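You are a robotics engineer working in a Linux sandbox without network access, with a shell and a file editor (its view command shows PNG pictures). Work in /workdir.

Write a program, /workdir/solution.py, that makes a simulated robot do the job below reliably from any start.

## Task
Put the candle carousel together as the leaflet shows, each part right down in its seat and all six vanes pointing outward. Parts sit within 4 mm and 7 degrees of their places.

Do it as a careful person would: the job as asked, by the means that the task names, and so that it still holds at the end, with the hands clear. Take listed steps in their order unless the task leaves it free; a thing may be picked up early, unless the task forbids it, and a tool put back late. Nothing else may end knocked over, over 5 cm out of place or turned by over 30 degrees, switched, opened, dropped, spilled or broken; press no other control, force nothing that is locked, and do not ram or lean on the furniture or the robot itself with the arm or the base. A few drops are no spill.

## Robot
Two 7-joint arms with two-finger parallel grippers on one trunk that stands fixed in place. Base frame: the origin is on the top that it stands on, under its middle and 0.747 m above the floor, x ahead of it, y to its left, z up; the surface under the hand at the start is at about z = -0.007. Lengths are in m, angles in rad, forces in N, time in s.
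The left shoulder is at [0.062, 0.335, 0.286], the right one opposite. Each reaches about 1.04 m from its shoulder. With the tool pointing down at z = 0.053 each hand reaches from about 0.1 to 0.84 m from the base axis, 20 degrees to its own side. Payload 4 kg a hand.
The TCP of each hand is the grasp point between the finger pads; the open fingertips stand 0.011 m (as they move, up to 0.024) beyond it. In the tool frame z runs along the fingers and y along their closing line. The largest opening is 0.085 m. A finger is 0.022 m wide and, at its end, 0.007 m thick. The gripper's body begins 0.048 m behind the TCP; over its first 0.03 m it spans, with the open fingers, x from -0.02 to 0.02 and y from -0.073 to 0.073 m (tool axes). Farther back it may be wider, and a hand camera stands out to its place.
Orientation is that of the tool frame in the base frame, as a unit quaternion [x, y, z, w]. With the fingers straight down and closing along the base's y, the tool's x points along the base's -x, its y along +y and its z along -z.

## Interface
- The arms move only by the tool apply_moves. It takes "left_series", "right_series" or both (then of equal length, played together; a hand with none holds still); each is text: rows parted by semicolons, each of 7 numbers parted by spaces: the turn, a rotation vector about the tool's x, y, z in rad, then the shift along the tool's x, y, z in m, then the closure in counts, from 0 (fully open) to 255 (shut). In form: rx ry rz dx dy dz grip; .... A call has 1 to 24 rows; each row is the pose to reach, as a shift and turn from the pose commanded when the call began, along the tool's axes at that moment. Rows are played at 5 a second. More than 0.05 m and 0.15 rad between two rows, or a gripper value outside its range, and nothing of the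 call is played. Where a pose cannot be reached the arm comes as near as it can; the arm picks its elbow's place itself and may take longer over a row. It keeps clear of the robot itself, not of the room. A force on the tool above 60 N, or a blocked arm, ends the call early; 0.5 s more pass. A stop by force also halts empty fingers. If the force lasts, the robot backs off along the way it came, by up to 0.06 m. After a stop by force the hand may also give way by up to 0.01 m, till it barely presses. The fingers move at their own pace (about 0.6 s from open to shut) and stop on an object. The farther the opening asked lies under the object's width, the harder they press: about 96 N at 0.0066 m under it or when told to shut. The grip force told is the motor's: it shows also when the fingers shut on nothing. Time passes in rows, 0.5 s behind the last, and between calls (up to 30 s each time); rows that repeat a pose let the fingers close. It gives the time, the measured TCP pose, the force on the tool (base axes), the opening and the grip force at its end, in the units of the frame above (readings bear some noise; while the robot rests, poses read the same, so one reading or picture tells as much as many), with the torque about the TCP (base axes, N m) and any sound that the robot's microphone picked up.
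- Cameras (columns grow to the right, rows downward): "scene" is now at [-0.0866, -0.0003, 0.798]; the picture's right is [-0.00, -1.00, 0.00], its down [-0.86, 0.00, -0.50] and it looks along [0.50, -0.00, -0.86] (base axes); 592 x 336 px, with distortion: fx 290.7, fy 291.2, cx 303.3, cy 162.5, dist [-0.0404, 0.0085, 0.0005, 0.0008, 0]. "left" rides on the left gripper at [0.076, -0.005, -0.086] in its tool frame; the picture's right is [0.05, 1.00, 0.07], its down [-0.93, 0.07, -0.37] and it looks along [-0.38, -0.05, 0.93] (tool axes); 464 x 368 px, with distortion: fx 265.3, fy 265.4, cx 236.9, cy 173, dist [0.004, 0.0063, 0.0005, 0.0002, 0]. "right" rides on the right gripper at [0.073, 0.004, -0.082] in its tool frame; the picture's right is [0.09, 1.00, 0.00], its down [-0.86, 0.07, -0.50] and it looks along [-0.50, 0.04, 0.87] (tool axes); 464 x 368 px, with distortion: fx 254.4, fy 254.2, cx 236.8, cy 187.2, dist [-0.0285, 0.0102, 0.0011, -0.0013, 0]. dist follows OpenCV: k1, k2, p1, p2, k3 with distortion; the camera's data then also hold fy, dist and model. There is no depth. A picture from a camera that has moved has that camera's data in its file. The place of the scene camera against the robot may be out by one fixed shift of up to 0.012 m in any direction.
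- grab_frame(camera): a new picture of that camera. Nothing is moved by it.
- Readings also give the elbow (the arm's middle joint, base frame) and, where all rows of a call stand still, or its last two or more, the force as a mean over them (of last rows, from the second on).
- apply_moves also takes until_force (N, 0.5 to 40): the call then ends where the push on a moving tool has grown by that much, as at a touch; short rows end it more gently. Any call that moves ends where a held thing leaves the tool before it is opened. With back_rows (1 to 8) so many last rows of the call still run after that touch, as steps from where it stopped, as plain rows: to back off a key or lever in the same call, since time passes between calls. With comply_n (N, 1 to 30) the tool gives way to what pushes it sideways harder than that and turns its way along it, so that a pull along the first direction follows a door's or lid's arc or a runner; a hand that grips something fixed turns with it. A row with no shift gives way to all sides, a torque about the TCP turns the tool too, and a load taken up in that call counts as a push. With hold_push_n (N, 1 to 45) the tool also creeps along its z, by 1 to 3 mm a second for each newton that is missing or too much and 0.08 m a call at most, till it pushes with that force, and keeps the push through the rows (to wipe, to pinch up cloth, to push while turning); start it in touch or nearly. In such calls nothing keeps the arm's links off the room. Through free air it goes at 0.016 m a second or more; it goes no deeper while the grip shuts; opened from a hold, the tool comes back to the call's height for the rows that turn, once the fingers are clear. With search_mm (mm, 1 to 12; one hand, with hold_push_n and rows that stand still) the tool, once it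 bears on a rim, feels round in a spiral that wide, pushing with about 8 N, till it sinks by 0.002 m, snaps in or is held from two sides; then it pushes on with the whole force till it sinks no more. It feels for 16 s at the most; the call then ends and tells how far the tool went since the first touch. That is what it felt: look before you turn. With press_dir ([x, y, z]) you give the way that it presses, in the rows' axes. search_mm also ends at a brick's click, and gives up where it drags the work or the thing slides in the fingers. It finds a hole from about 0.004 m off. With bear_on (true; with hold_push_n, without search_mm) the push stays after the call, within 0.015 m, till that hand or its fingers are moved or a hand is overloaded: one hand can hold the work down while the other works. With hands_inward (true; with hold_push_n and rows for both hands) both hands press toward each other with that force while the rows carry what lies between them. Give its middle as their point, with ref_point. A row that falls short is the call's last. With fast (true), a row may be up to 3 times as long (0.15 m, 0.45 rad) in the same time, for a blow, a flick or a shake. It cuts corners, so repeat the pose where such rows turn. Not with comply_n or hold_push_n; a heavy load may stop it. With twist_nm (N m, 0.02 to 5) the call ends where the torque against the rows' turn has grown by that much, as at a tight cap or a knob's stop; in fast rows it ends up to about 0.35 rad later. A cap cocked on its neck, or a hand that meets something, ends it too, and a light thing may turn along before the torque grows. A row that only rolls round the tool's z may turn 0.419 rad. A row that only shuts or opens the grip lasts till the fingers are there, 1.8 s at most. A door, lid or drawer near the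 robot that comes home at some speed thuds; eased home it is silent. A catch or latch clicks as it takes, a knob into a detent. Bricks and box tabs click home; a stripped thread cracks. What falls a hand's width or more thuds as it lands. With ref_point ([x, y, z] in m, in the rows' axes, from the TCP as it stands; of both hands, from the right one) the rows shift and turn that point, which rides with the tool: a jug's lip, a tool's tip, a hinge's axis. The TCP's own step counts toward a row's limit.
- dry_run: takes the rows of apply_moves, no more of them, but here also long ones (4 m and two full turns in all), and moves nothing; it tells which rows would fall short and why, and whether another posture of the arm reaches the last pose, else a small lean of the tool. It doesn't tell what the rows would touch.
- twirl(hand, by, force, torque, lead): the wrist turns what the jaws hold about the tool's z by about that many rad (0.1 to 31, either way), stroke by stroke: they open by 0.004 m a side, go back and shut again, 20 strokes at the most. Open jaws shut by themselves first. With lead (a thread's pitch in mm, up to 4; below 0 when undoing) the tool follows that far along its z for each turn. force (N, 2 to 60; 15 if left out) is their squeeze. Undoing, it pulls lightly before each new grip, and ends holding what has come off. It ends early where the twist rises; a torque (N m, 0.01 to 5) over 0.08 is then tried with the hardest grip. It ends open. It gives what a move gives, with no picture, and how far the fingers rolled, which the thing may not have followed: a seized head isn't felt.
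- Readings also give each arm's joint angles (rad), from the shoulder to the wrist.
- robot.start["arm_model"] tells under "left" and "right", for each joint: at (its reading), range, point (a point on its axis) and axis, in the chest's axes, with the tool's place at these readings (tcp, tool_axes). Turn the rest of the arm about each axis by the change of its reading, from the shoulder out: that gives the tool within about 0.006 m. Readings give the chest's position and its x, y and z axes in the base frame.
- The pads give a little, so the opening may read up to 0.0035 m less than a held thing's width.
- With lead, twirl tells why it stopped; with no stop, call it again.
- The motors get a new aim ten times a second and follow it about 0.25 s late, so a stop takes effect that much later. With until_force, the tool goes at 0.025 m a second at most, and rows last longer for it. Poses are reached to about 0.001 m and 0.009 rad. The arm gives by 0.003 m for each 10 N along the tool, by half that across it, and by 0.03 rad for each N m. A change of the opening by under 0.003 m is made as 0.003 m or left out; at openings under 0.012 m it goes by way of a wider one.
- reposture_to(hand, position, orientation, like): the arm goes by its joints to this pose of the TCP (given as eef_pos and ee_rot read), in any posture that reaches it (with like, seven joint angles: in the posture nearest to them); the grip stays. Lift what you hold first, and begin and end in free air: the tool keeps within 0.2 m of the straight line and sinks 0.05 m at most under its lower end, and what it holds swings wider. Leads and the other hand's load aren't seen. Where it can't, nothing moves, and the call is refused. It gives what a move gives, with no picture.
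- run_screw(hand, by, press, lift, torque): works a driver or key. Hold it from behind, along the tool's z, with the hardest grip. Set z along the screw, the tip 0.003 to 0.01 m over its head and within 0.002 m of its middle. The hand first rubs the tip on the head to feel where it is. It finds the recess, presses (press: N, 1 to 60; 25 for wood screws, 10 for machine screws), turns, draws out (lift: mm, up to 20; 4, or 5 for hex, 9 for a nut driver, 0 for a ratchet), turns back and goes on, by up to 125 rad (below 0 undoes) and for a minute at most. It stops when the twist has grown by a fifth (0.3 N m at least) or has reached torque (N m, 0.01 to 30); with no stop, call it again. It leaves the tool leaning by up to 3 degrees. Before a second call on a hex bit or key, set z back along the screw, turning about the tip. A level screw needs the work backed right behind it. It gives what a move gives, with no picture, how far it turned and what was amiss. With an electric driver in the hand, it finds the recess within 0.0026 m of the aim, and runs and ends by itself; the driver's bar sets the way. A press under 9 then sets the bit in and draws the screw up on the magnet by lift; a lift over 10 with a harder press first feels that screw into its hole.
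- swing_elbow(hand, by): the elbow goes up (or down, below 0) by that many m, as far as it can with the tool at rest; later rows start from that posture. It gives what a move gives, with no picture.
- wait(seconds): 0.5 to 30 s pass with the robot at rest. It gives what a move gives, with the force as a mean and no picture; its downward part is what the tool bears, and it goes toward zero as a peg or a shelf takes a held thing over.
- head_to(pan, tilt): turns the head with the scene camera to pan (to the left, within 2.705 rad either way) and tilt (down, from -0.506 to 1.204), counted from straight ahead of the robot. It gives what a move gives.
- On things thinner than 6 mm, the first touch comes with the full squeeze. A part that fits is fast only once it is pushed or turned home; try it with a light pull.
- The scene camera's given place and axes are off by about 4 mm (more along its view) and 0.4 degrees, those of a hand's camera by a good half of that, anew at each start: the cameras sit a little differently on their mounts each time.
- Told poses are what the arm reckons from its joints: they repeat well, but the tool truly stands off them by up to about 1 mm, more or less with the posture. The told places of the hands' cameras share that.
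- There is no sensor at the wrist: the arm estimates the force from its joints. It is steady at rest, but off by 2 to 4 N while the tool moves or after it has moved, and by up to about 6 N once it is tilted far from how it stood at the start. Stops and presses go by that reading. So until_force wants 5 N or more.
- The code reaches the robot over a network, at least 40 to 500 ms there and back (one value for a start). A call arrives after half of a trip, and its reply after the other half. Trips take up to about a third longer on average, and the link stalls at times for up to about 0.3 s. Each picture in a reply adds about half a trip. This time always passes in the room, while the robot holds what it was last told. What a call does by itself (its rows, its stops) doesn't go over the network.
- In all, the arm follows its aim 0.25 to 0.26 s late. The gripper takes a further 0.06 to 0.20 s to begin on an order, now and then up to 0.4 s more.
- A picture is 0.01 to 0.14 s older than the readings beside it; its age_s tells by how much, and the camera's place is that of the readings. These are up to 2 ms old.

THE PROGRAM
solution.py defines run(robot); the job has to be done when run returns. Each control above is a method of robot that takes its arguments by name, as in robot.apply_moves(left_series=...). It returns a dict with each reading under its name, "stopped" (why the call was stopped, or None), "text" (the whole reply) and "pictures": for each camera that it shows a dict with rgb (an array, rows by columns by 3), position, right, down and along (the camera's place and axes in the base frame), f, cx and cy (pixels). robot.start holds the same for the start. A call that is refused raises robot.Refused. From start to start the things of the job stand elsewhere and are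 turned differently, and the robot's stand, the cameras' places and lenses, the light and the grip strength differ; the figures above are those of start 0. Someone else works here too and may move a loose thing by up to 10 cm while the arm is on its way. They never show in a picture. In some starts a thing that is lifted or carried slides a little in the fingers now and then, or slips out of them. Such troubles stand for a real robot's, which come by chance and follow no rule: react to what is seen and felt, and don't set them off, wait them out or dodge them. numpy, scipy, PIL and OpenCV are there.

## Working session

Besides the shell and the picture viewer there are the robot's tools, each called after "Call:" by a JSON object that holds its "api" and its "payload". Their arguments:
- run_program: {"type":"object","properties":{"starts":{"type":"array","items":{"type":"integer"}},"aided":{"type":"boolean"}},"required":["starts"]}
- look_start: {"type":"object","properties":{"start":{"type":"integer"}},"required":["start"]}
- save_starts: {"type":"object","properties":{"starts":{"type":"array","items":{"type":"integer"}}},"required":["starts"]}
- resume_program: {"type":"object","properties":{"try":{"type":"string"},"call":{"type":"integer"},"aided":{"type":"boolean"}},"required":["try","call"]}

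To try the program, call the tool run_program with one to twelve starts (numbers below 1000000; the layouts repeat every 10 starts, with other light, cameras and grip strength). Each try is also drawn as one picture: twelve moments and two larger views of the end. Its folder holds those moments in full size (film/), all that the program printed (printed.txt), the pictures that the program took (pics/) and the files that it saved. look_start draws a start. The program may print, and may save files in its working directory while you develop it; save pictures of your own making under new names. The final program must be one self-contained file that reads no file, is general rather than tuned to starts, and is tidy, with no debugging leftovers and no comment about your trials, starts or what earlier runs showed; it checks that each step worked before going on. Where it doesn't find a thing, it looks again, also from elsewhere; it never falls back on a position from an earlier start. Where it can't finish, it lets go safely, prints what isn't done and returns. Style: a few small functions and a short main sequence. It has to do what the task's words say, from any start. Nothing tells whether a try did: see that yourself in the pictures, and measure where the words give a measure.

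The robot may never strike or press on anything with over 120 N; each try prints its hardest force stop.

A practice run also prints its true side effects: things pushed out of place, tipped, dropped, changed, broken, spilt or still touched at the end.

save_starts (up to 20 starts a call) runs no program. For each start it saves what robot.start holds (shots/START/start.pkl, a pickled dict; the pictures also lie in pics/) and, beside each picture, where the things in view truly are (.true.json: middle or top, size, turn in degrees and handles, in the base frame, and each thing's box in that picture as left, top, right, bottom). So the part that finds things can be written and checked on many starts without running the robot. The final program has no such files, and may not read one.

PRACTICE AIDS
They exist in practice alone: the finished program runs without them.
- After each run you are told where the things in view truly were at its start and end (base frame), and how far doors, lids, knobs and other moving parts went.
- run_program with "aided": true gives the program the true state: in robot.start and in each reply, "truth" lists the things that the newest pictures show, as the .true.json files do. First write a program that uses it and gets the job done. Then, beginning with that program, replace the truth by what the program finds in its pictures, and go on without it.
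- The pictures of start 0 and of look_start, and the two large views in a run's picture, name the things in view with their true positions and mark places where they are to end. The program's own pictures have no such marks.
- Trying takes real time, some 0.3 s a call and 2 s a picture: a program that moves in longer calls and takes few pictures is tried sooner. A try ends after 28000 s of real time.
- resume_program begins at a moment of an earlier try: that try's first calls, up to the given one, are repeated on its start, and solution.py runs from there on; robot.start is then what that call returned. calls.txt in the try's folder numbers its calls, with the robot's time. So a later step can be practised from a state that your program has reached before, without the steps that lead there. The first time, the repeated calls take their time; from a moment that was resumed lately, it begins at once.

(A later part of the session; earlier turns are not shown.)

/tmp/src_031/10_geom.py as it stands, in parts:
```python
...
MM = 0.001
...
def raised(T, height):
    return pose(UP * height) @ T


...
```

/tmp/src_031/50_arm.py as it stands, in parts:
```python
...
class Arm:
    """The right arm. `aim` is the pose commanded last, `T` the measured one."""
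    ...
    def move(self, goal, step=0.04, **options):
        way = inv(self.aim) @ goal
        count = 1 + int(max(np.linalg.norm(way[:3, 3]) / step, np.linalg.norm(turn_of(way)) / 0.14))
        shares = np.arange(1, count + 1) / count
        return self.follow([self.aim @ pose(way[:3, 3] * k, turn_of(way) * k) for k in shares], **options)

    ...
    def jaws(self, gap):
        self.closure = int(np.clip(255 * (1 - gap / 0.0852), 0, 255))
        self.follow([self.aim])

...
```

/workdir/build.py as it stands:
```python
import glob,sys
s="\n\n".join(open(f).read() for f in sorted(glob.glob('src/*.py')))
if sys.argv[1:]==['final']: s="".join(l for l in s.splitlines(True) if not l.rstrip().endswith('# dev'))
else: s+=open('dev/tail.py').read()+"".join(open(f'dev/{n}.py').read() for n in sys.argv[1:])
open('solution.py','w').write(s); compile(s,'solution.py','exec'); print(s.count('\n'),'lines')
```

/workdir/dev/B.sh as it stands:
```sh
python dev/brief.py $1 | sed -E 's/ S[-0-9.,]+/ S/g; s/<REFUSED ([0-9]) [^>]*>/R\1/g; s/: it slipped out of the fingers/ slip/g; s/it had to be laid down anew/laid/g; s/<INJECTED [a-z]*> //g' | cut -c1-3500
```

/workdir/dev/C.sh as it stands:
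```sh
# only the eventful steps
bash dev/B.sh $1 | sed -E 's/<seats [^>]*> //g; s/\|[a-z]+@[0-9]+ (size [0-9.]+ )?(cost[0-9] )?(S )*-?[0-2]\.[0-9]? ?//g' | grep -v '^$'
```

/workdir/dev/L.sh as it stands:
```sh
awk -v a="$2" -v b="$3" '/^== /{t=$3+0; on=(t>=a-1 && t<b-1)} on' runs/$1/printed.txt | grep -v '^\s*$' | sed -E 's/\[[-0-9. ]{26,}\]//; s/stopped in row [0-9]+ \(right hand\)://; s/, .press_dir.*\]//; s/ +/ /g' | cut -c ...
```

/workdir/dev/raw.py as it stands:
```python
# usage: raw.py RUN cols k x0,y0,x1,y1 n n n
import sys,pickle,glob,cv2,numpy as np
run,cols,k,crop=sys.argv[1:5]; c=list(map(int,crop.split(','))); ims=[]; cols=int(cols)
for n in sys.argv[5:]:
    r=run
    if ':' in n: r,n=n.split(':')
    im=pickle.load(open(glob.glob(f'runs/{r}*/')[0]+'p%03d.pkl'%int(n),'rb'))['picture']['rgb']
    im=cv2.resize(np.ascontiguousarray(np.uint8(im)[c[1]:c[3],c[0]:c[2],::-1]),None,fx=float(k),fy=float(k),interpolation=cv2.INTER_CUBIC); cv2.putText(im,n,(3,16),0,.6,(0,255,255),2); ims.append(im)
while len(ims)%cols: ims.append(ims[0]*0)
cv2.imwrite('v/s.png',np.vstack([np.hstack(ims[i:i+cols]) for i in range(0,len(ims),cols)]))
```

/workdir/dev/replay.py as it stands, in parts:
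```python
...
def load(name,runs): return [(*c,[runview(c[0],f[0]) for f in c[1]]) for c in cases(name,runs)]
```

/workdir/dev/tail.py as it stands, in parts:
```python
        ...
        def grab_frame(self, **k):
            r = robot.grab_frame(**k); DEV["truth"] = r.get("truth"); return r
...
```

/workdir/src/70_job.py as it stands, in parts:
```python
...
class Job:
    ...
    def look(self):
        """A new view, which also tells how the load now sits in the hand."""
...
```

Call:
{"api": "run_program", "payload": {"starts": [196,197,200,201,202,203,204,205,208,209], "aided": true}}

```text
start 196: the program ran to its end; ended at 951 s after 460 calls; force stops 0; side effects: none; picture: runs/035_start196/film.png
truly, at the start (base frame, m): carousel base middle [0.414, -0.212, 0.011], turned -9.0 degrees; turntable middle [0.191, -0.073, 0.065], turned -1.0 degrees; toy fir middle [0.158, 0.077, 0.02], turned 135.0 degrees; toy snowman middle [0.259, 0.079, 0.019], turned 9.0 degrees; turned post middle [0.285, 0.022, 0.054], turned 121.0 degrees; turned post middle [0.212, 0.043, 0.054], turned 168.0 degrees; cross beam middle [0.443, 0.025, -0.004], turned -34.0 degrees; small candle middle [0.399, -0.003, 0.024], turned 161.0 degrees; small candle middle [0.311, 0.073, 0.024], turned 121.0 degrees; small candle middle [0.189, 0.132, 0.024], turned 157.0 degrees; small candle middle [0.079, 0.149, 0.024], turned 165.0 degrees; vane hub middle [0.563, -0.074, 0.003], turned -149.0 degrees; vane middle [0.773, -0.219, 0.012], turned -45.0 degrees; vane middle [0.736, -0.257, 0.012], turned -45.0 degrees; vane middle [0.698, -0.294, 0.012], turned -45.0 degrees; vane middle [0.661, -0.332, 0.012], turned -45.0 degrees
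truly, at the end (base frame, m): carousel base middle [0.412, -0.211, 0.011], turned -9.0 degrees; turntable middle [0.412, -0.211, 0.085], turned 37.0 degrees; toy snowman middle [0.394, -0.187, 0.046], turned 13.0 degrees; turned post middle [0.486, -0.222, 0.071], turned 97.0 degrees; turned post middle [0.339, -0.2, 0.071], turned 105.0 degrees; cross beam middle [0.413, -0.211, 0.125], turned -9.0 degrees; small candle middle [0.46, -0.152, 0.043], turned 117.0 degrees; small candle middle [0.385, -0.14, 0.043], turned 166.0 degrees; small candle middle [0.365, -0.27, 0.043], turned 84.0 degrees; small candle middle [0.44, -0.282, 0.043], turned 81.0 degrees; vane hub middle [0.412, -0.211, 0.155], turned -129.0 degrees; vane middle [0.436, -0.273, 0.166], turned -69.0 degrees; vane middle [0.347, -0.201, 0.166], turned 171.0 degrees; vane middle [0.454, -0.16, 0.167], turned 51.0 degrees; vane middle [0.478, -0.222, 0.166], turned -9.0 degrees; vane middle [0.389, -0.15, 0.167], turned 111.0 degrees

start 197: the program ran to its end; ended at 971 s after 459 calls; force stops 0; side effects: none; picture: runs/035_start197/film.png
truly, at the start (base frame, m): carousel base middle [0.38, -0.15, 0.014], turned 166.0 degrees; turntable middle [0.14, -0.052, 0.069], turned 156.0 degrees; toy fir middle [0.337, 0.19, 0.023], turned -82.0 degrees; toy snowman middle [0.079, 0.129, 0.022], turned -108.0 degrees; turned post middle [0.259, -0.019, 0.057], turned 139.0 degrees; turned post middle [0.286, 0.048, 0.057], turned 155.0 degrees; cross beam middle [0.467, -0.012, 0.0], turned 140.0 degrees; small candle middle [0.359, 0.079, 0.027], turned 121.0 degrees; small candle middle [0.251, 0.082, 0.027], turned 107.0 degrees; small candle middle [0.149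, 0.133, 0.027], turned 110.0 degrees; small candle middle [0.211, 0.159, 0.027], turned 151.0 degrees; vane hub middle [0.624, -0.107, 0.006], turned 154.0 degrees; vane middle [0.723, -0.257, 0.015], turned -42.0 degrees; vane middle [0.687, -0.296, 0.015], turned -42.0 degrees; vane middle [0.652, -0.335, 0.015], turned -42.0 degrees; vane middle [0.616, -0.374, 0.015], turned -42.0 degrees
truly, at the end (base frame, m): carousel base middle [0.38, -0.15, 0.014], turned 166.0 degrees; turntable middle [0.38, -0.15, 0.088], turned 123.0 degrees; toy fir middle [0.405, -0.133, 0.051], turned -44.0 degrees; toy snowman middle [0.353, -0.167, 0.049], turned 50.0 degrees; turned post middle [0.451, -0.168, 0.074], turned 103.0 degrees; turned post middle [0.308, -0.132, 0.074], turned 135.0 degrees; cross beam middle [0.38, -0.15, 0.128], turned 166.0 degrees; small candle middle [0.359, -0.077, 0.046], turned 26.0 degrees; small candle middle [0.327, -0.204, 0.046], turned 56.0 degrees; small candle middle [0.432, -0.096, 0.046], turned 39.0 degrees; small candle middle [0.4, -0.223, 0.046], turned 59.0 degrees; vane hub middle [0.379, -0.15, 0.158], turned -180.0 degrees; vane middle [0.313, -0.15, 0.168], turned -180.0 degrees; vane middle [0.445, -0.149, 0.17], turned 0.0 degrees; vane middle [0.346, -0.093, 0.168], turned 120.0 degrees; vane middle [0.412, -0.092, 0.168], turned 60.0 degrees

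start 200: the program ran to its end; ended at 1270 s after 639 calls; force stops 0; side effects: none; picture: runs/035_start200/film.png
truly, at the start (base frame, m): carousel base middle [0.391, -0.154, 0.013], turned 137.0 degrees; turntable middle [0.209, -0.06, 0.066], turned 142.0 degrees; toy fir middle [0.165, 0.245, 0.021], turned 160.0 degrees; toy snowman middle [0.337, 0.068, 0.02], turned -177.0 degrees; turned post middle [0.417, 0.069, 0.055], turned 99.0 degrees; turned post middle [0.374, 0.015, 0.055], turned 115.0 degrees; cross beam middle [0.555, -0.101, -0.002], turned 142.0 degrees; small candle middle [0.259, 0.102, 0.025], turned 96.0 degrees; small candle middle [0.361, 0.183, 0.025], turned 116.0 degrees; small candle middle [0.375, 0.125, 0.025], turned 95.0 degrees; small candle middle [0.315, 0.167, 0.025], turned 140.0 degrees; vane hub middle [0.484, -0.326, 0.005], turned -156.0 degrees; vane middle [0.698, -0.294, 0.013], turned -46.0 degrees; vane middle [0.661, -0.33, 0.013], turned -46.0 degrees; vane middle [0.624, -0.365, 0.013], turned -46.0 degrees; vane middle [0.586, -0.401, 0.013], turned -46.0 degrees
truly, at the end (base frame, m): carousel base middle [0.391, -0.153, 0.013], turned 137.0 degrees; turntable middle [0.391, -0.153, 0.085], turned 110.0 degrees; toy snowman middle [0.363, -0.163, 0.047], turned 160.0 degrees; turned post middle [0.445, -0.202, 0.071], turned 56.0 degrees; turned post middle [0.339, -0.105, 0.071], turned 70.0 degrees; cross beam middle [0.392, -0.153, 0.124], turned 137.0 degrees; small candle middle [0.375, -0.225, 0.044], turned -18.0 degrees; small candle middle [0.462, -0.131, 0.044], turned 110.0 degrees; small candle middle [0.407, -0.081, 0.044], turned -38.0 degrees; small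 candle middle [0.321, -0.175, 0.044], turned -116.0 degrees; vane hub middle [0.392, -0.153, 0.153], turned -113.0 degrees; vane middle [0.328, -0.162, 0.164], turned -173.0 degrees; vane middle [0.456, -0.145, 0.163], turned 7.0 degrees; vane middle [0.431, -0.205, 0.163], turned -53.0 degrees; vane middle [0.353, -0.102, 0.164], turned 127.0 degrees; vane middle [0.417, -0.094, 0.164], turned 67.0 degrees

start 201: the program ran to its end; ended at 968 s after 442 calls; force stops 0; side effects: none; picture: runs/035_start201/film.png
truly, at the start (base frame, m): carousel base middle [0.416, -0.053, 0.018], turned 146.0 degrees; turntable middle [0.205, 0.044, 0.073], turned 164.0 degrees; toy fir middle [0.159, 0.152, 0.027], turned -58.0 degrees; toy snowman middle [0.124, -0.099, 0.026], turned 76.0 degrees; turned post middle [0.332, 0.106, 0.062], turned 157.0 degrees; turned post middle [0.41, 0.163, 0.062], turned 121.0 degrees; cross beam middle [0.538, 0.043, 0.003], turned 143.0 degrees; small candle middle [0.363, 0.151, 0.031], turned 129.0 degrees; small candle middle [0.262, 0.178, 0.031], turned 129.0 degrees; small candle middle [0.327, 0.244, 0.031], turned 141.0 degrees; small candle middle [0.304, 0.159, 0.031], turned 167.0 degrees; vane hub middle [0.528, -0.196, 0.01], turned -47.0 degrees; vane middle [0.768, -0.17, 0.019], turned -46.0 degrees; vane middle [0.729, -0.208, 0.019], turned -46.0 degrees; vane middle [0.69, -0.245, 0.019], turned -46.0 degrees; vane middle [0.651, -0.282, 0.019], turned -46.0 degrees
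truly, at the end (base frame, m): carousel base middle [0.416, -0.052, 0.018], turned 146.0 degrees; turntable middle [0.416, -0.052, 0.094], turned 144.0 degrees; toy snowman middle [0.397, -0.078, 0.054], turned -24.0 degrees; turned post middle [0.354, -0.01, 0.079], turned 116.0 degrees; turned post middle [0.478, -0.094, 0.079], turned 83.0 degrees; cross beam middle [0.417, -0.052, 0.134], turned 146.0 degrees; small candle middle [0.422, 0.024, 0.05], turned -31.0 degrees; small candle middle [0.347, -0.086, 0.05], turned -15.0 degrees; small candle middle [0.485, -0.019, 0.05], turned 63.0 degrees; small candle middle [0.41, -0.129, 0.05], turned -30.0 degrees; vane hub middle [0.416, -0.052, 0.164], turned -47.0 degrees; vane middle [0.482, -0.038, 0.175], turned 13.0 degrees; vane middle [0.371, -0.003, 0.176], turned 133.0 degrees; vane middle [0.351, -0.067, 0.176], turned -167.0 degrees; vane middle [0.436, 0.012, 0.175], turned 73.0 degrees; vane middle [0.462, -0.102, 0.175], turned -47.0 degrees

start 202: the program ran to its end; ended at 891 s after 443 calls; force stops 0; side effects: none; picture: runs/035_start202/film.png
truly, at the start (base frame, m): carousel base middle [0.389, -0.102, 0.014], turned 127.0 degrees; turntable middle [0.198, 0.04, 0.067], turned 150.0 degrees; toy fir middle [0.217, -0.204, 0.023], turned 32.0 degrees; toy snowman middle [0.191, 0.189, 0.022], turned 158.0 degrees; turned post middle [0.325, 0.063, 0.056], turned 142.0 degrees; turned post middle [0.26, 0.144, 0.056], turned 163.0 degrees; cross beam middle [0.565, 0.002, 0.0], turned 117.0 degrees; small candle middle [0.436, 0.146, 0.027], turned 166.0 degrees; small candle middle [0.365, 0.198, 0.027], turned 107.0 degrees; small candle middle [0.334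, 0.13, 0.027], turned 165.0 degrees; small candle middle [0.306, 0.245, 0.027], turned 159.0 degrees; vane hub middle [0.488, -0.244, 0.006], turned 172.0 degrees; vane middle [0.729, -0.36, 0.001], turned 36.0 degrees; vane middle [0.716, -0.2, 0.015], turned -44.0 degrees; vane middle [0.68, -0.237, 0.015], turned -44.0 degrees; vane middle [0.644, -0.274, 0.015], turned -44.0 degrees
truly, at the end (base frame, m): carousel base middle [0.389, -0.102, 0.014], turned 127.0 degrees; turntable middle [0.389, -0.102, 0.087], turned 140.0 degrees; toy snowman middle [0.37, -0.126, 0.048], turned 135.0 degrees; turned post middle [0.346, -0.045, 0.073], turned 158.0 degrees; turned post middle [0.432, -0.16, 0.073], turned 96.0 degrees; cross beam middle [0.389, -0.102, 0.125], turned -53.0 degrees; small candle middle [0.462, -0.093, 0.045], turned 83.0 degrees; small candle middle [0.36, -0.17, 0.045], turned 150.0 degrees; small candle middle [0.418, -0.034, 0.045], turned 169.0 degrees; small candle middle [0.315, -0.111, 0.045], turned 51.0 degrees; vane hub middle [0.389, -0.102, 0.154], turned -176.0 degrees; vane middle [0.417, -0.044, 0.165], turned 64.0 degrees; vane middle [0.454, -0.097, 0.165], turned 4.0 degrees; vane middle [0.325, -0.107, 0.165], turned -176.0 degrees; vane middle [0.426, -0.155, 0.165], turned -56.0 degrees; vane middle [0.353, -0.049, 0.165], turned 124.0 degrees

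start 203: the program ran to its end; ended at 1031 s after 440 calls; force stops 0; side effects: none; picture: runs/035_start203/film.png
truly, at the start (base frame, m): carousel base middle [0.383, -0.082, 0.019], turned -58.0 degrees; turntable middle [0.096, -0.105, 0.076], turned 62.0 degrees; toy fir middle [0.237, 0.193, 0.028], turned 108.0 degrees; toy snowman middle [0.143, 0.045, 0.027], turned -69.0 degrees; turned post middle [0.414, 0.103, 0.064], turned 171.0 degrees; turned post middle [0.228, 0.066, 0.064], turned 142.0 degrees; cross beam middle [0.573, 0.0, 0.004], turned 138.0 degrees; small candle middle [0.258, 0.131, 0.032], turned 165.0 degrees; small candle middle [0.32, 0.142, 0.032], turned 127.0 degrees; small candle middle [0.33, 0.101, 0.032], turned 104.0 degrees; small candle middle [0.279, 0.244, 0.032], turned 125.0 degrees; vane hub middle [0.584, -0.161, 0.011], turned -142.0 degrees; vane middle [0.769, -0.173, 0.02], turned -46.0 degrees; vane middle [0.729, -0.211, 0.02], turned -46.0 degrees; vane middle [0.689, -0.249, 0.02], turned -46.0 degrees; vane middle [0.649, -0.288, 0.02], turned -46.0 degrees
truly, at the end (base frame, m): carousel base middle [0.383, -0.083, 0.019], turned -58.0 degrees; turntable middle [0.383, -0.083, 0.097], turned 179.0 degrees; toy fir middle [0.382, -0.116, 0.057], turned 61.0 degrees; toy snowman middle [0.383, -0.051, 0.056], turned 56.0 degrees; turned post middle [0.342, -0.018, 0.082], turned -176.0 degrees; turned post middle [0.423, -0.149, 0.082], turned 80.0 degrees; cross beam middle [0.382, -0.083, 0.138], turned -58.0 degrees; small candle middle [0.462, -0.08, 0.052], turned -169.0 degrees; small candle middle [0.42, -0.013, 0.052], turned 64.0 degrees; small candle middle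 [0.346, -0.153, 0.052], turned 66.0 degrees; small candle middle [0.304, -0.086, 0.052], turned 111.0 degrees; vane hub middle [0.383, -0.083, 0.169], turned -119.0 degrees; vane middle [0.417, -0.022, 0.18], turned 61.0 degrees; vane middle [0.314, -0.084, 0.181], turned -179.0 degrees; vane middle [0.35, -0.143, 0.182], turned -119.0 degrees; vane middle [0.348, -0.023, 0.18], turned 121.0 degrees

start 204: the program ran to its end; ended at 1403 s after 588 calls; force stops 0; side effects: none; picture: runs/035_start204/film.png
truly, at the start (base frame, m): carousel base middle [0.449, -0.05, 0.013], turned 154.0 degrees; turntable middle [0.155, -0.133, 0.068], turned -155.0 degrees; toy fir middle [0.187, 0.209, 0.022], turned -134.0 degrees; toy snowman middle [0.281, 0.182, 0.02], turned -28.0 degrees; turned post middle [0.332, 0.051, 0.056], turned 113.0 degrees; turned post middle [0.356, 0.101, 0.056], turned 126.0 degrees; cross beam middle [0.527, 0.083, -0.002], turned -36.0 degrees; small candle middle [0.431, 0.192, 0.026], turned 134.0 degrees; small candle middle [0.373, 0.134, 0.026], turned 110.0 degrees; small candle middle [0.314, 0.217, 0.026], turned 176.0 degrees; small candle middle [0.23, 0.202, 0.026], turned 158.0 degrees; vane hub middle [0.661, -0.071, 0.004], turned -1.0 degrees; vane middle [0.874, -0.237, -0.001], turned -75.0 degrees; vane middle [0.735, -0.175, 0.014], turned -39.0 degrees; vane middle [0.701, -0.217, 0.014], turned -39.0 degrees; vane middle [0.667, -0.258, 0.014], turned -39.0 degrees
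truly, at the end (base frame, m): carousel base middle [0.449, -0.05, 0.013], turned 154.0 degrees; turntable middle [0.45, -0.05, 0.088], turned 164.0 degrees; toy fir middle [0.441, -0.08, 0.05], turned -115.0 degrees; toy snowman middle [0.458, -0.019, 0.048], turned 158.0 degrees; turned post middle [0.516, -0.083, 0.073], turned 84.0 degrees; turned post middle [0.382, -0.017, 0.073], turned 99.0 degrees; cross beam middle [0.45, -0.05, 0.128], turned -26.0 degrees; small candle middle [0.386, -0.092, 0.045], turned 73.0 degrees; small candle middle [0.444, 0.026, 0.045], turned 149.0 degrees; small candle middle [0.455, -0.126, 0.045], turned 54.0 degrees; small candle middle [0.513, -0.007, 0.045], turned 79.0 degrees; vane hub middle [0.45, -0.05, 0.158], turned 1.0 degrees; vane middle [0.517, -0.049, 0.168], turned 1.0 degrees; vane middle [0.383, -0.052, 0.17], turned -179.0 degrees; vane middle [0.418, -0.109, 0.169], turned -119.0 degrees; vane middle [0.482, 0.009, 0.169], turned 61.0 degrees

start 205: the program ran to its end; ended at 941 s after 438 calls; force stops 0; side effects: none; picture: runs/035_start205/film.png
truly, at the start (base frame, m): carousel base middle [0.34, -0.17, 0.013], turned 118.0 degrees; turntable middle [0.137, -0.064, 0.069], turned -52.0 degrees; toy fir middle [0.059, 0.078, 0.022], turned 149.0 degrees; toy snowman middle [0.129, 0.077, 0.021], turned 95.0 degrees; turned post middle [0.288, 0.035, 0.058], turned 159.0 degrees; turned post middle [0.207, 0.071, 0.058], turned 160.0 degrees; cross beam middle [0.432, -0.01, -0.002], turned -37.0 degrees; small candle middle [0.337, 0.062, 0.026], turned 162.0 degrees; small candle middle [0.263, 0.004, 0.026], turned 104.0 degrees; small candle middle [0.265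, 0.066, 0.026], turned 173.0 degrees; small candle middle [0.254, 0.155, 0.026], turned 131.0 degrees; vane hub middle [0.598, -0.117, 0.005], turned -99.0 degrees; vane middle [0.765, -0.234, -0.001], turned -22.0 degrees; vane middle [0.663, -0.244, 0.014], turned -40.0 degrees; vane middle [0.628, -0.286, 0.014], turned -40.0 degrees; vane middle [0.593, -0.329, 0.014], turned -40.0 degrees
truly, at the end (base frame, m): carousel base middle [0.339, -0.17, 0.013], turned 118.0 degrees; turntable middle [0.339, -0.17, 0.09], turned -4.0 degrees; toy fir middle [0.341, -0.138, 0.051], turned 171.0 degrees; turned post middle [0.375, -0.237, 0.075], turned 95.0 degrees; turned post middle [0.303, -0.103, 0.075], turned 152.0 degrees; cross beam middle [0.339, -0.17, 0.131], turned 118.0 degrees; small candle middle [0.261, -0.168, 0.046], turned -105.0 degrees; small candle middle [0.298, -0.237, 0.046], turned 48.0 degrees; small candle middle [0.417, -0.173, 0.046], turned 114.0 degrees; vane hub middle [0.339, -0.17, 0.162], turned -120.0 degrees; vane middle [0.373, -0.229, 0.175], turned -60.0 degrees; vane middle [0.304, -0.111, 0.172], turned 120.0 degrees; vane middle [0.373, -0.11, 0.173], turned 60.0 degrees; vane middle [0.407, -0.169, 0.174], turned 0.0 degrees; vane middle [0.27, -0.17, 0.172], turned -180.0 degrees; vane middle [0.304, -0.229, 0.174], turned -120.0 degrees

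start 208: the program ran to its end; ended at 896 s after 440 calls; force stops 0; side effects: none; picture: runs/035_start208/film.png
truly, at the start (base frame, m): carousel base middle [0.403, -0.11, 0.011], turned 148.0 degrees; turntable middle [0.185, -0.07, 0.068], turned 32.0 degrees; toy fir middle [0.107, 0.252, 0.021], turned 100.0 degrees; toy snowman middle [0.238, 0.11, 0.019], turned -120.0 degrees; turned post middle [0.275, 0.047, 0.056], turned 177.0 degrees; turned post middle [0.187, 0.054, 0.056], turned 153.0 degrees; cross beam middle [0.475, 0.034, -0.004], turned 150.0 degrees; small candle middle [0.341, 0.09, 0.025], turned 120.0 degrees; small candle middle [0.298, 0.126, 0.025], turned 148.0 degrees; small candle middle [0.191, 0.116, 0.025], turned 123.0 degrees; small candle middle [0.24, 0.17, 0.025], turned 112.0 degrees; vane hub middle [0.619, -0.076, 0.003], turned -16.0 degrees; vane middle [0.843, -0.248, -0.003], turned -28.0 degrees; vane middle [0.721, -0.243, 0.012], turned -43.0 degrees; vane middle [0.684, -0.283, 0.012], turned -43.0 degrees; vane middle [0.646, -0.323, 0.012], turned -43.0 degrees
truly, at the end (base frame, m): carousel base middle [0.403, -0.11, 0.011], turned 148.0 degrees; turntable middle [0.404, -0.11, 0.088], turned 19.0 degrees; toy fir middle [0.393, -0.079, 0.049], turned -95.0 degrees; turned post middle [0.468, -0.15, 0.073], turned 149.0 degrees; turned post middle [0.338, -0.07, 0.073], turned 114.0 degrees; cross beam middle [0.403, -0.11, 0.129], turned 149.0 degrees; small candle middle [0.405, -0.032, 0.044], turned 93.0 degrees; small candle middle [0.335, -0.147, 0.044], turned 110.0 degrees; small candle middle [0.401, -0.188, 0.044], turned 127.0 degrees; small candle middle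 [0.472, -0.073, 0.044], turned 17.0 degrees; vane hub middle [0.404, -0.11, 0.16], turned 1.0 degrees; vane middle [0.439, -0.168, 0.17], turned -59.0 degrees; vane middle [0.336, -0.111, 0.172], turned -179.0 degrees; vane middle [0.436, -0.05, 0.171], turned 61.0 degrees; vane middle [0.371, -0.17, 0.171], turned -119.0 degrees; vane middle [0.472, -0.108, 0.17], turned 1.0 degrees

start 209: the program ran to its end; ended at 1026 s after 460 calls; force stops 0; side effects: none; picture: runs/035_start209/film.png
truly, at the start (base frame, m): carousel base middle [0.429, -0.122, 0.015], turned 156.0 degrees; turntable middle [0.126, -0.087, 0.07], turned 105.0 degrees; toy fir middle [0.392, 0.073, 0.024], turned 45.0 degrees; toy snowman middle [0.427, 0.164, 0.022], turned 35.0 degrees; turned post middle [0.441, 0.1, 0.058], turned 134.0 degrees; turned post middle [0.22, 0.027, 0.058], turned 113.0 degrees; cross beam middle [0.55, 0.02, 0.0], turned 132.0 degrees; small candle middle [0.473, 0.147, 0.028], turned 134.0 degrees; small candle middle [0.29, 0.055, 0.028], turned 130.0 degrees; small candle middle [0.367, 0.213, 0.028], turned 162.0 degrees; small candle middle [0.319, 0.229, 0.028], turned 96.0 degrees; vane hub middle [0.652, -0.087, 0.006], turned -142.0 degrees; vane middle [0.768, -0.213, 0.016], turned -49.0 degrees; vane middle [0.727, -0.248, 0.015], turned -49.0 degrees; vane middle [0.686, -0.283, 0.016], turned -49.0 degrees; vane middle [0.645, -0.318, 0.015], turned -49.0 degrees
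truly, at the end (base frame, m): carousel base middle [0.429, -0.122, 0.015], turned 156.0 degrees; turntable middle [0.429, -0.122, 0.09], turned -104.0 degrees; toy fir middle [0.398, -0.114, 0.052], turned 43.0 degrees; toy snowman middle [0.459, -0.13, 0.05], turned -132.0 degrees; turned post middle [0.36, -0.091, 0.076], turned 108.0 degrees; turned post middle [0.497, -0.153, 0.076], turned 71.0 degrees; cross beam middle [0.429, -0.122, 0.131], turned 155.0 degrees; small candle middle [0.366, -0.167, 0.047], turned -170.0 degrees; small candle middle [0.421, -0.045, 0.047], turned 99.0 degrees; small candle middle [0.491, -0.077, 0.047], turned -175.0 degrees; small candle middle [0.436, -0.199, 0.047], turned 147.0 degrees; vane hub middle [0.428, -0.122, 0.161], turned -116.0 degrees; vane middle [0.495, -0.118, 0.173], turned 4.0 degrees; vane middle [0.399, -0.183, 0.171], turned -116.0 degrees; vane middle [0.361, -0.128, 0.171], turned -176.0 degrees; vane middle [0.457, -0.062, 0.173], turned 64.0 degrees
```

```bash
cd /workdir && bash dev/C.sh 035 | cut -c1-900; for d in runs/035*; do echo $d $(grep -h RACK $d/printed.txt | sed 's/  RACK /|/'); done
```

```text
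# runs/035_start196/  |turn@0 size 0.986 <MISSED turntable p12> <turntable: a part has been moved> |vane@710 <RACK 0.49 0.09> 0.5 |vane@760 cost7 <RACK 0.53 0.08> 1.2 |vane@806 cost9 <RACK 0.61 0.18> 0.7 |vane@857 cost6 <RACK 0.53 0.11> 1. |vane@905 cost3 <RACK 0.55 0.09> 1.2
# runs/035_start197/  |turn@0 size 0.988 <MISSED turntable p12> <turntable: a part has been moved> |vane@666 <RACK 0.44 0.1> 1. |vane@714 <RACK 0.33 0.1> 15.6 1.4 |vane@763 cost6 <RACK 0.45 0.09> 2.2 |vane@809 cost6 <RACK 0.47 0.16> 0.7 |vane@866 cost6 <RACK 0.52 0.22> 1.3 |vane@914 cost3 <RACK 0.52 0.09> 3.4 1.9
# runs/035_start200/  |vane@583 <RACK 0.31 0.16> 1.4 |vane@628 <RACK 0.5 0.08> 1.2 |vane@670 cost8 <RACK 0.5 0.17> 0.7 <vane: it did not stay in its seat> |vane@737 cost46 <RACK 0.55 0.19> 1.1 |vane@828 cost44 <RACK 0.58 0.21> 1.5 |vane@883 cost42 <RACK 0.61 0.23> 1.3 |vane@933 cost40 cost40 cost20 <vane: laid> |vane@995 cost40 cost18 <vane: laid> |vane@1092 cost40 cost5 <vane: laid> 
# runs/035_start201/  |cand@271 9.9 10.9 -0.9 |vane@662 <RACK 0.47 0.11> 0.6 |vane@712 <RACK 0.5 0.09> 0.9 |vane@768 <RACK 0.53 0.09> 0.9 |vane@819 cost8 <RACK 0.65 0.23> 0.9 |vane@868 cost7 <RACK 0.55 0.1> 1. |vane@917 cost3 <RACK 0.63 0.06> 0.9
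# runs/035_start202/  |vane@588 cost6 <RACK 0.56 0.13> 0.3 |vane@636 cost6 <RACK 0.6 0.13> 0.5 |vane@680 cost13 <RACK 0.4 0.17> S 0.5 |vane@730 cost11 <RACK 0.57 0.17> 0.7 |vane@785 cost8 <RACK 0.61 0.19> S 0.8 
# runs/035_start203/  |vane@702 <RACK 0.44 0.12> 1.6 |vane@754 <RACK 0.47 0.12> 1.7 |vane@810 <RACK 0.49 0.1> 2. |vane@864 cost8 <RACK 0.58 0.23> S 1.6 |vane@915 cost5 <RACK 0.51 0.1> 2.1 |vane@964 cost3 <RACK 0.53 0.05> 1.2
# runs/035_start204/  |vane@698 cost42 <RACK 0.45 0.07> 2.6 |vane@750 cost42 <RACK 0.42 0.08> 1.2 |vane@808 cost45 <RACK 0.47 0.08> 0.8 |vane@875 cost45 <RACK 0.2 0.35> <vane: the rack came up with it> |vane@914 cost48 <RACK 0.49 0.06> 2.2 |vane@1014 cost45 <RACK 0.49 0.03> 16.2 1.2 |vane@1073 cost40 cost6 <vane: the fingers did not get it> |vane@1122 cost40 cost10 R2 R1 R0 <vane: laid> |vane@1254 cost14 <vane: the hand does not get down to its goal> |vane@1307 cost17 0.9
# runs/035_start205/  |vane@687 cost5 <RACK 0.47 0.11> 0.7 |vane@735 cost10 <RACK 0.48 0.09> 0.6 |vane@794 cost8 <RACK 0.49 0.09> 1.4 |vane@843 cost6 <RACK 0.51 0.07> 1.5 
# runs/035_start208/  |fir@153 cost5 R3 R2 R1 R0 -0.9 |vane@644 <RACK 0.54 0.12> 0.6 |vane@688 <RACK 0.56 0.14> 0.3 |vane@743 cost4 <RACK 0.59 0.13> 0.2 |vane@794 cost4 <RACK 0.62 0.27> -0.3 |vane@850 cost3 <RACK 0.63 0.11> 0.4
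# runs/035_start209/  |turn@0 size 1.004 <MISSED turntable p13> <turntable: a part has been moved> |vane@718 <RACK 0.51 0.12> 0.4 |vane@768 <RACK 0.54 0.08> S 0.3 |vane@830 <RACK 0.58 0.1> 1.2 |vane@882 cost6 <RACK 0.62 0.1> 1.6 |vane@930 cost6 <RACK 0.58 0.1> 0.7 |vane@979 cost3 <RACK 0.61 0.06> S S S 2.
runs/035_start196 |0.49 0.09 |0.53 0.08 |0.61 0.18 |0.53 0.11 |0.55 0.09
runs/035_start197 |0.44 0.1 |0.33 0.1 |0.45 0.09 |0.47 0.16 |0.52 0.22 |0.52 0.09
runs/035_start200 |0.31 0.16 |0.5 0.08 |0.5 0.17 |0.55 0.19 |0.58 0.21 |0.61 0.23
runs/035_start201 |0.47 0.11 |0.5 0.09 |0.53 0.09 |0.65 0.23 |0.55 0.1 |0.63 0.06
runs/035_start202 |0.56 0.13 |0.6 0.13 |0.4 0.17 |0.57 0.17 |0.61 0.19
runs/035_start203 |0.44 0.12 |0.47 0.12 |0.49 0.1 |0.58 0.23 |0.51 0.1 |0.53 0.05
runs/035_start204 |0.45 0.07 |0.42 0.08 |0.47 0.08 |0.2 0.35 |0.49 0.06 |0.49 0.03
runs/035_start205 |0.47 0.11 |0.48 0.09 |0.49 0.09 |0.51 0.07
runs/035_start208 |0.54 0.12 |0.56 0.14 |0.59 0.13 |0.62 0.27 |0.63 0.11
runs/035_start209 |0.51 0.12 |0.54 0.08 |0.58 0.1 |0.62 0.1 |0.58 0.1 |0.61 0.06
```

```bash
cd /workdir && export OMP_NUM_THREADS=1 OPENBLAS_NUM_THREADS=1; bash dev/L.sh 035_start200 670 737 170 | head -42
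```

```text
== vane 670.1
 plan [1.9 1.9 2.3 1.9]
 mv t=674 [ 534. -421. 238.] e [-0.4 0. -0.5] [-0. 0.3 -0.1] F [0.7, -0.4, 0.7] gap 84.8 swing 
 p105 approach vane q 0.60 0.72 [1. 0.8 0.4] [-0. -0. 0.2]
 mv t=678 [ 535. -421. 241.] e [ 0.4 -0.4 0.1] [ 0. -0.1 0. ] F [1.0, -0.3, -0.3] gap 84.8 swing 
 mv t=681 [ 535. -420. 73.] e [ 0.4 0.5 -0.1] [ 0.2 -0.2 0.1] F [1.1, -0.2, 2.4] gap 25.7 
 p106 approach vane q 0.62 0.58 [ 0. -0.1 -0.2] [ 0. -0. -0.1]
 mv t=684 [ 535. -421. 43.] e [-0. -0.3 -0.3] [ 0. -0.3 0.2] F [1.0, -1.0, 0.8] gap 25.1 {'until_force': 6} 
 mv t=685 [ 535. -421. 43.] e [-0.2 -0.3 -0.3] [ 0.2 -0.2 0.3] F [0.5, -1.3, 2.0] gap 9.7 
 gap 0.0097 0.0092 Hold(point=(13, 0, 5.6), width=9.6, reach=3.6, slack=8, yaw=0, roll=0)
 p107 gripped vane q 0.00 0.00 [-0.4 0.1 -0. ] [-0. -0. 0.]
 mv t=688 [ 535. -421. 68.] e [ 0.1 -0.1 0.7] [ 0.2 -0. -0.1] F [2.9, 0.0, 1.6] gap 9.7 
 RACK 0.5 0.17
 mv t=691 [ 535. -421. 256.] e [-0.1 0.1 -0.4] [ 0.2 -0.2 -0.1] F [0.4, -2.2, 2.1] gap 9.7 
 mv t=694 [ 413. -187. 263.] e [ 0.4 0.3 -0.8] [0.2 0.1 0. ] F [-1.2, -1.2, -0.4] gap 9.7 swing 
 p109 in hand load q 0.75 0.75
 p109 carrier base q 0.55 0.55 [-0. -0. 0.4] [-0. -0. -0.1]
 p109 carrier hub q 0.63 0.63 [-0.1 -0. -0.2] [0.3 0.8 0.3]
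 mv t=698 [ 414. -188. 256.] e [0.3 0.1 0.1] [-0.1 0.1 -0. ] F [1.2, -0.1, 1.7] gap 9.2 swing 
 mv t=699 [ 413. -187. 238.] e [-0.5 0.4 0. ] [-0.1 0.3 0.1] F [-0.3, 0.5, 0.8] gap 9.2 
 p110 in hand load q 0.77 0.77
 p110 carrier hub q 0.67 0.67 [ 0. -0.1 -0.1] [-0. -0.1 0.1]
 mv t=701 [ 413. -188. 214.] e [-0.6 0.3 -0.3] [-0. 0.4 0. ] F [2.0, -0.5, 1.4] gap 9.2 {'until_force': 7} 
 p111 in hand load q 0.86 0.86
 p111 carrier hub q 0.66 0.66 [ 0.4 -0.2 -0. ] [-0. -0.3 -0.2]
 mv t=703 [ 413. -188. 214.] e [-0.5 0.6 -0. ] [-0.2 0.1 0.1] F [1.4, -2.1, 1.1] gap 9.2 {'until_force': 7} 
 mv t=707 [ 413. -187. 194.] e [-0.3 1.1 7.7] [0. 0.1 0.2] F [2.0, -1.2, 2.7] gap 9.2 {'until_force': 7} the force on the tool changed by as much as was asked; the comman
 PUSH vane 0 [-0.4 1.1 0.7]
 mv t=708 [ 413. -188. 194.] e [-0.5 -1. -0.2] [-0.1 0.1 0. ] F [2.6, 0.1, 0.8] gap 17.3 
 mv t=710 [ 413. -188. 224.] e [-0.2 -1. 0. ] [-0.1 -0.1 -0. ] F [1.2, -1.4, 1.0] gap 17.3 
 mv t=710 [ 413. -188. 243.] e [-0.2 -0.9 0.1] [-0.1 -0.1 -0. ] F [0.1, 0.4, 1.5] gap 17.3 
 mv t=712 [ 413. -188. 243.] e [-0.2 -0.9 -0.3] [ 0. 0. -0.] F [0.2, 0.2, 1.8] gap 85.3 
 mv t=714 [ 412. -186. 243.] e [-0.4 0.8 0.2] [ 0.2 0.1 -0.1] F [-0.7, -0.2, 1.2] gap 85.3 swing 
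 p112 seated vane q 0.15 0.09 [-10.1 -4.6 0. ] [-0.2 0.2 -3.4]
 mv t=721 [ 412. -187. 243.] e [-0.3 0.3 -0.4] [ 0. 0.2 -0. ] F [0.0, -2.3, -0.1] gap 85.3 swing 
 p113 seated vane q 0.12 0.09 [-7.7 11.1 0.1] [-0. -0. 4.]
 mv t=726 [ 412. -187. 243.] e [-0.4 0. -0.4] [ 0.2 -0.1 0.1] F [-0.9, -1.0, 0.8] gap 85.3 swing 
 p114 seated vane q 0.16 0.06 [-4.7 7.8 -0. ] [-0.5 -0.1 0.3]
 mv t=735 [ 413. -187. 244.] e [-0.1 0.1 0.5] [-0. 0.3 -0.2] F [-0.6, -0.8, 0.1] gap 85.3 swing 
 p115 seated vane q 0.07 0.07 [ 0.5 0.7 -0. ] [ 0.2 -0.1 -0.6]
 mv t=737 [ 413. -187. 243.] e [-0.1 0.2 0.4] [-0. 0.3 -0.2] F [-0.6, -0.7, 0.1] gap 0.0 
vane: it did not stay in its seat
```

```bash
cd /workdir && export OMP_NUM_THREADS=1 OPENBLAS_NUM_THREADS=1; python dev/raw.py 035_start200 3 1.1 0,0,464,368 110 111 112 113 114 115; python - <<'E'
import pickle
for n in range(111,123):
    o=pickle.load(open('runs/035_start200/p%03d.pkl'%n,'rb')); print(n,[(t['centre'],t['tilt']) for t in o['truth'] if t['name']=='vane' and t['tilt']>8])
E
grep -n -i "thud\|sound" runs/035_start200/printed.txt | cut -c1-200 | head; bash dev/L.sh 035_start200 737 740 170 | head -22
```

```text
111 []
112 []
113 []
114 []
115 []
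116 []
117 []
118 []
119 []
120 []
121 []
122 []
== vane 737.3
 mv t=738 [ 412. -187. 303.] e [-0.5 0.1 -0. ] [ 0.1 0.1 -0.2] F [-0.1, -2.2, 0.4] gap 0.0 
 mv t=740 [ 412. -187. 303.] e [-0.5 0.1 -0.3] [-0. 0.3 -0.2] F [-0.1, -1.2, 1.0] gap 84.8 
 mv t=743 [ 424. -411. 369.] e [-0.8 -0.2 0.2] [ 0. -0.1 -0.1] F [-0.3, 0.2, -0.8] gap 84.8 swing 
 mv t=746 [ 654. -393. 369.] e [ 0.2 0.8 -0.1] [-0.2 0.2 -0.3] F [0.6, 1.1, 0.0] gap 84.8 swing 
 mv t=748 [ 653. -174. 369.] e [-0.2 -0.8 0.5] [-0.1 -0. -0. ] F [0.5, 0.6, 1.2] gap 84.8 swing 
 mv t=751 [ 454. -186. 369.] e [ 0.3 -0.1 0.1] [ 0.1 0.1 -0.2] F [0.2, -0.1, -0.8] gap 84.8 swing 
 mv t=754 [399. 43. 369.] e [-0.2 0.9 0.4] [-0. 0. -0.1] F [1.1, 0.3, 0.8] gap 84.8 swing 
 mv t=756 [227. 116. 369.] e [-0.1 -0.4 0.1] [ 0.1 -0.1 -0.2] F [0.1, -1.5, -0.2] gap 84.8 swing 
 mv t=758 [ 203. -120. 369.] e [ 0.8 -0.1 -0.2] [ 0.1 -0.1 -0.1] F [0.4, 0.8, 0.6] gap 84.8 swing 
 p122 carrier base q 0.52 0.52 [ 0.5 -0.3 -0.2] [-0. 0. 0.1]
 p122 carrier hub q 0.65 0.65 [-0.7 0.2 -0.1] [-0.3 1.2 2.2]
seats vane 0.16 4 [-0.42 -0.06 3.65]
found leaflet [ 403. -448. -7.][0.51 0.16]0
found vane [ 437. -339. 8.][0.84 0.69]155 [ 481. -439. 17.][0.78 0.63]3 [ 594. -332. 16.][0.65 0.61]3 [ 556. -368. 17.][0.63 0.63]3
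found rack [ 604. -345. -6.][0.63 0.38]0
 plan [40. 1.8 2.3 1.9]
 mv t=786 [ 498. -456. 235.] e [ 0.4 -0.3 -0.4] [ 0.3 0. -0.1] F [1.5, -0.3, 0.3] gap 84.8 swing 
 p123 approach vane q 0.63 0.71 [-0.7 0.4 0.2] [-0. 0. -0.1]
 mv t=789 [ 498. -456. 238.] e [ 0.3 -0.1 0.4] [ 0.1 -0.2 -0.3] F [1.0, 0.2, 1.2] gap 84.8 swing 
 mv t=792 [ 497. -455. 73.] e [ 0. 0.6 -0.2] [ 0.1 -0.1 0.2] F [2.6, -1.2, 1.7] gap 25.1 
 p124 approach vane q 0.62 0.60 [ 0.2 -0.2 -0.2] [0. 0. 0.1]
```

View /workdir/v/s.png

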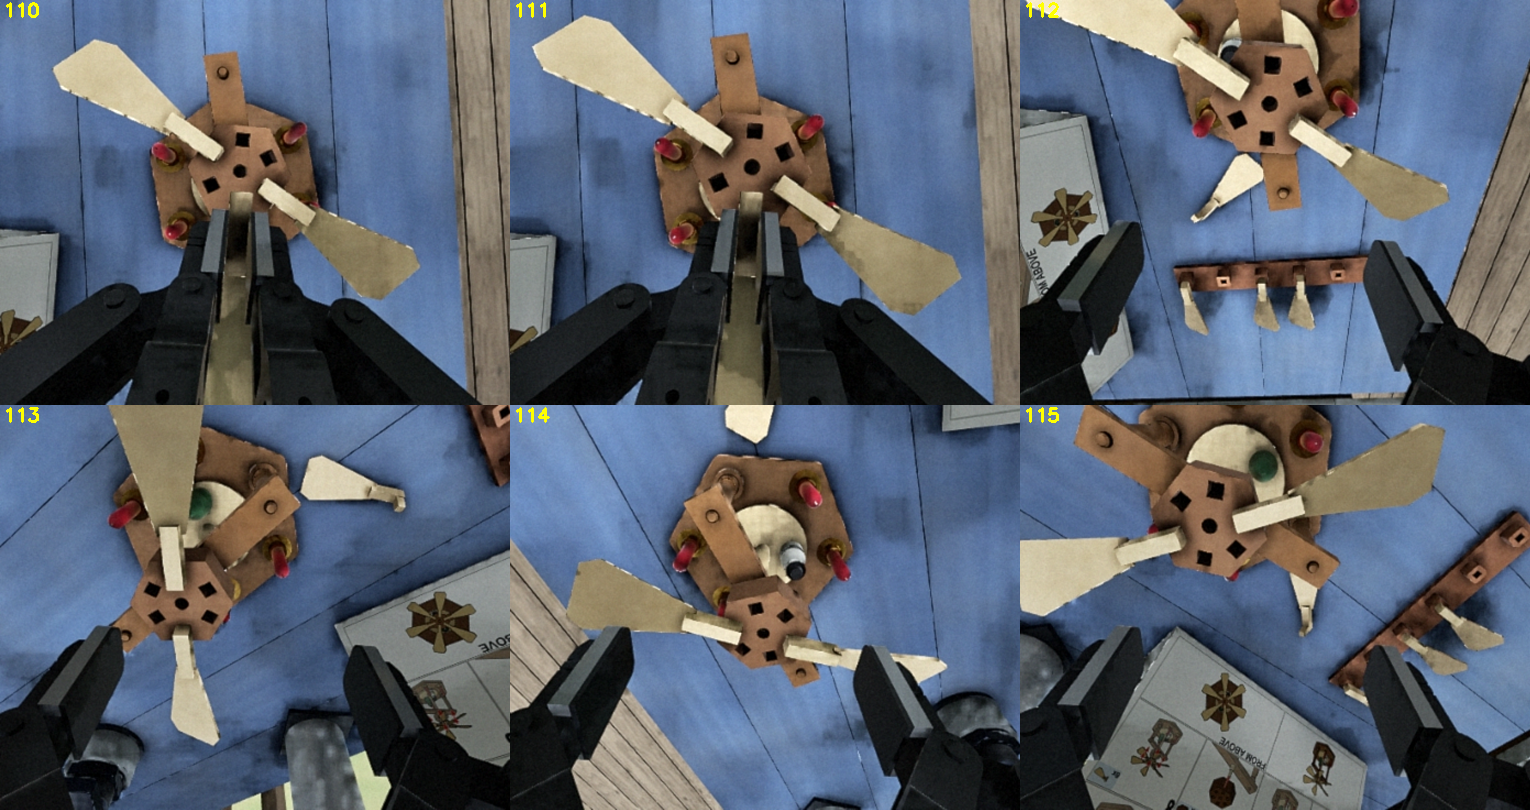

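```bash
cd /workdir && grep -nE ' 7(0[3-9]|1[0-4])\.' runs/035_start200/calls.txt | cut -c1-100; cat > dev/exp1.py <<'E'

def run(robot):
    robot.start["pictures"] = robot.grab_frame(camera="right")["pictures"]
    arm = Arm(robot); arm.closure = 255
    arm.look(); arm.jaws(arm.gap + 8 * MM); arm.look()
    for h in (10, 20, 19):
        arm.move(raised(arm.aim, h * MM), step=0.01); arm.look()
    arm.jaws(0.085); arm.look()
E
python build.py exp1
```

```text
354:354 707.4 s apply_moves
355:355 708.4 s apply_moves
356:356 709.6 s apply_moves
357:357 710.4 s apply_moves
358:358 711.7 s apply_moves
359:359 714.0 s reposture_to
360:360 714.1 s grab_frame
1422 lines
```

Call:
{"api": "resume_program", "payload": {"try": "035_start200", "call": 354}}

```text
start 200: the program ran to its end; ended at 714 s after 12 calls; force stops 0; side effects: none; picture: runs/036_start200/film.png
truly, at the start (base frame, m): carousel base middle [0.391, -0.154, 0.013], turned 137.0 degrees; turntable middle [0.209, -0.06, 0.066], turned 142.0 degrees; toy fir middle [0.165, 0.245, 0.021], turned 160.0 degrees; toy snowman middle [0.337, 0.068, 0.02], turned -177.0 degrees; turned post middle [0.417, 0.069, 0.055], turned 99.0 degrees; turned post middle [0.374, 0.015, 0.055], turned 115.0 degrees; cross beam middle [0.555, -0.101, -0.002], turned 142.0 degrees; small candle middle [0.259, 0.102, 0.025], turned 96.0 degrees; small candle middle [0.361, 0.183, 0.025], turned 116.0 degrees; small candle middle [0.375, 0.125, 0.025], turned 95.0 degrees; small candle middle [0.315, 0.167, 0.025], turned 140.0 degrees; vane hub middle [0.484, -0.326, 0.005], turned -156.0 degrees; vane middle [0.698, -0.294, 0.013], turned -46.0 degrees; vane middle [0.661, -0.33, 0.013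], turned -46.0 degrees; vane middle [0.624, -0.365, 0.013], turned -46.0 degrees; vane middle [0.586, -0.401, 0.013], turned -46.0 degrees
truly, at the end (base frame, m): carousel base middle [0.391, -0.153, 0.013], turned 137.0 degrees; turntable middle [0.391, -0.153, 0.085], turned 108.0 degrees; toy snowman middle [0.363, -0.163, 0.047], turned 158.0 degrees; turned post middle [0.444, -0.202, 0.071], turned 56.0 degrees; turned post middle [0.338, -0.104, 0.071], turned 70.0 degrees; cross beam middle [0.392, -0.153, 0.124], turned 137.0 degrees; small candle middle [0.375, -0.225, 0.044], turned -18.0 degrees; small candle middle [0.462, -0.131, 0.044], turned 110.0 degrees; small candle middle [0.407, -0.081, 0.044], turned -38.0 degrees; small candle middle [0.321, -0.175, 0.044], turned -116.0 degrees; vane hub middle [0.392, -0.154, 0.153], turned -114.0 degrees; vane middle [0.328, -0.16, 0.165], turned -174.0 degrees; vane middle [0.456, -0.147, 0.163], turned 6.0 degrees; vane middle [0.587, -0.401, 0.013], turned -46.0 degrees; vane middle [0.429, -0.206, 0.163], turned -54.0 degrees; vane middle [0.512, -0.472, 0.013], turned -46.0 degrees
      mv t=709 [ 413. -188.  194.] e [-0.4 -1.3  0. ] [-0.1  0.1  0. ] F [1.0, -1.0, 1.1] gap 17.3 [ 0.   0.5 -0.   1.8 -0.5  1.2  2.4]   
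      mv t=710 [ 413. -188.  204.] e [ 0.3 -0.9  0.2] [-0.1 -0.1 -0. ] F [0.9, -0.4, 0.8] gap 17.3 [ 0.   0.5 -0.   1.8 -0.5  1.2  2.4]   
      mv t=711 [ 413. -188.  224.] e [-0.1 -1.4  0.1] [-0.1 -0.1 -0. ] F [0.1, -1.0, 1.4] gap 17.3 [ 0.   0.4 -0.   1.7 -0.5  1.3  2.3]   
      mv t=712 [ 412. -188.  244.] e [-0.6 -1.   0.5] [-0.1 -0.1 -0. ] F [1.4, -0.7, 1.6] gap 17.3 [ 0.   0.4 -0.   1.7 -0.4  1.3  2.3]   
      mv t=714 [ 412. -188.  243.] e [-0.6 -1.  -0. ] [-0.  0. -0.] F [1.5, -0.6, 1.6] gap 85.3 [ 0.   0.4 -0.   1.7 -0.4  1.3  2.3]
```

```bash
cd /workdir && python dev/raw.py 036_start200 3 1.3 60,68,400,368 1 2 3 4 5 6
```

```text
(no output)
```

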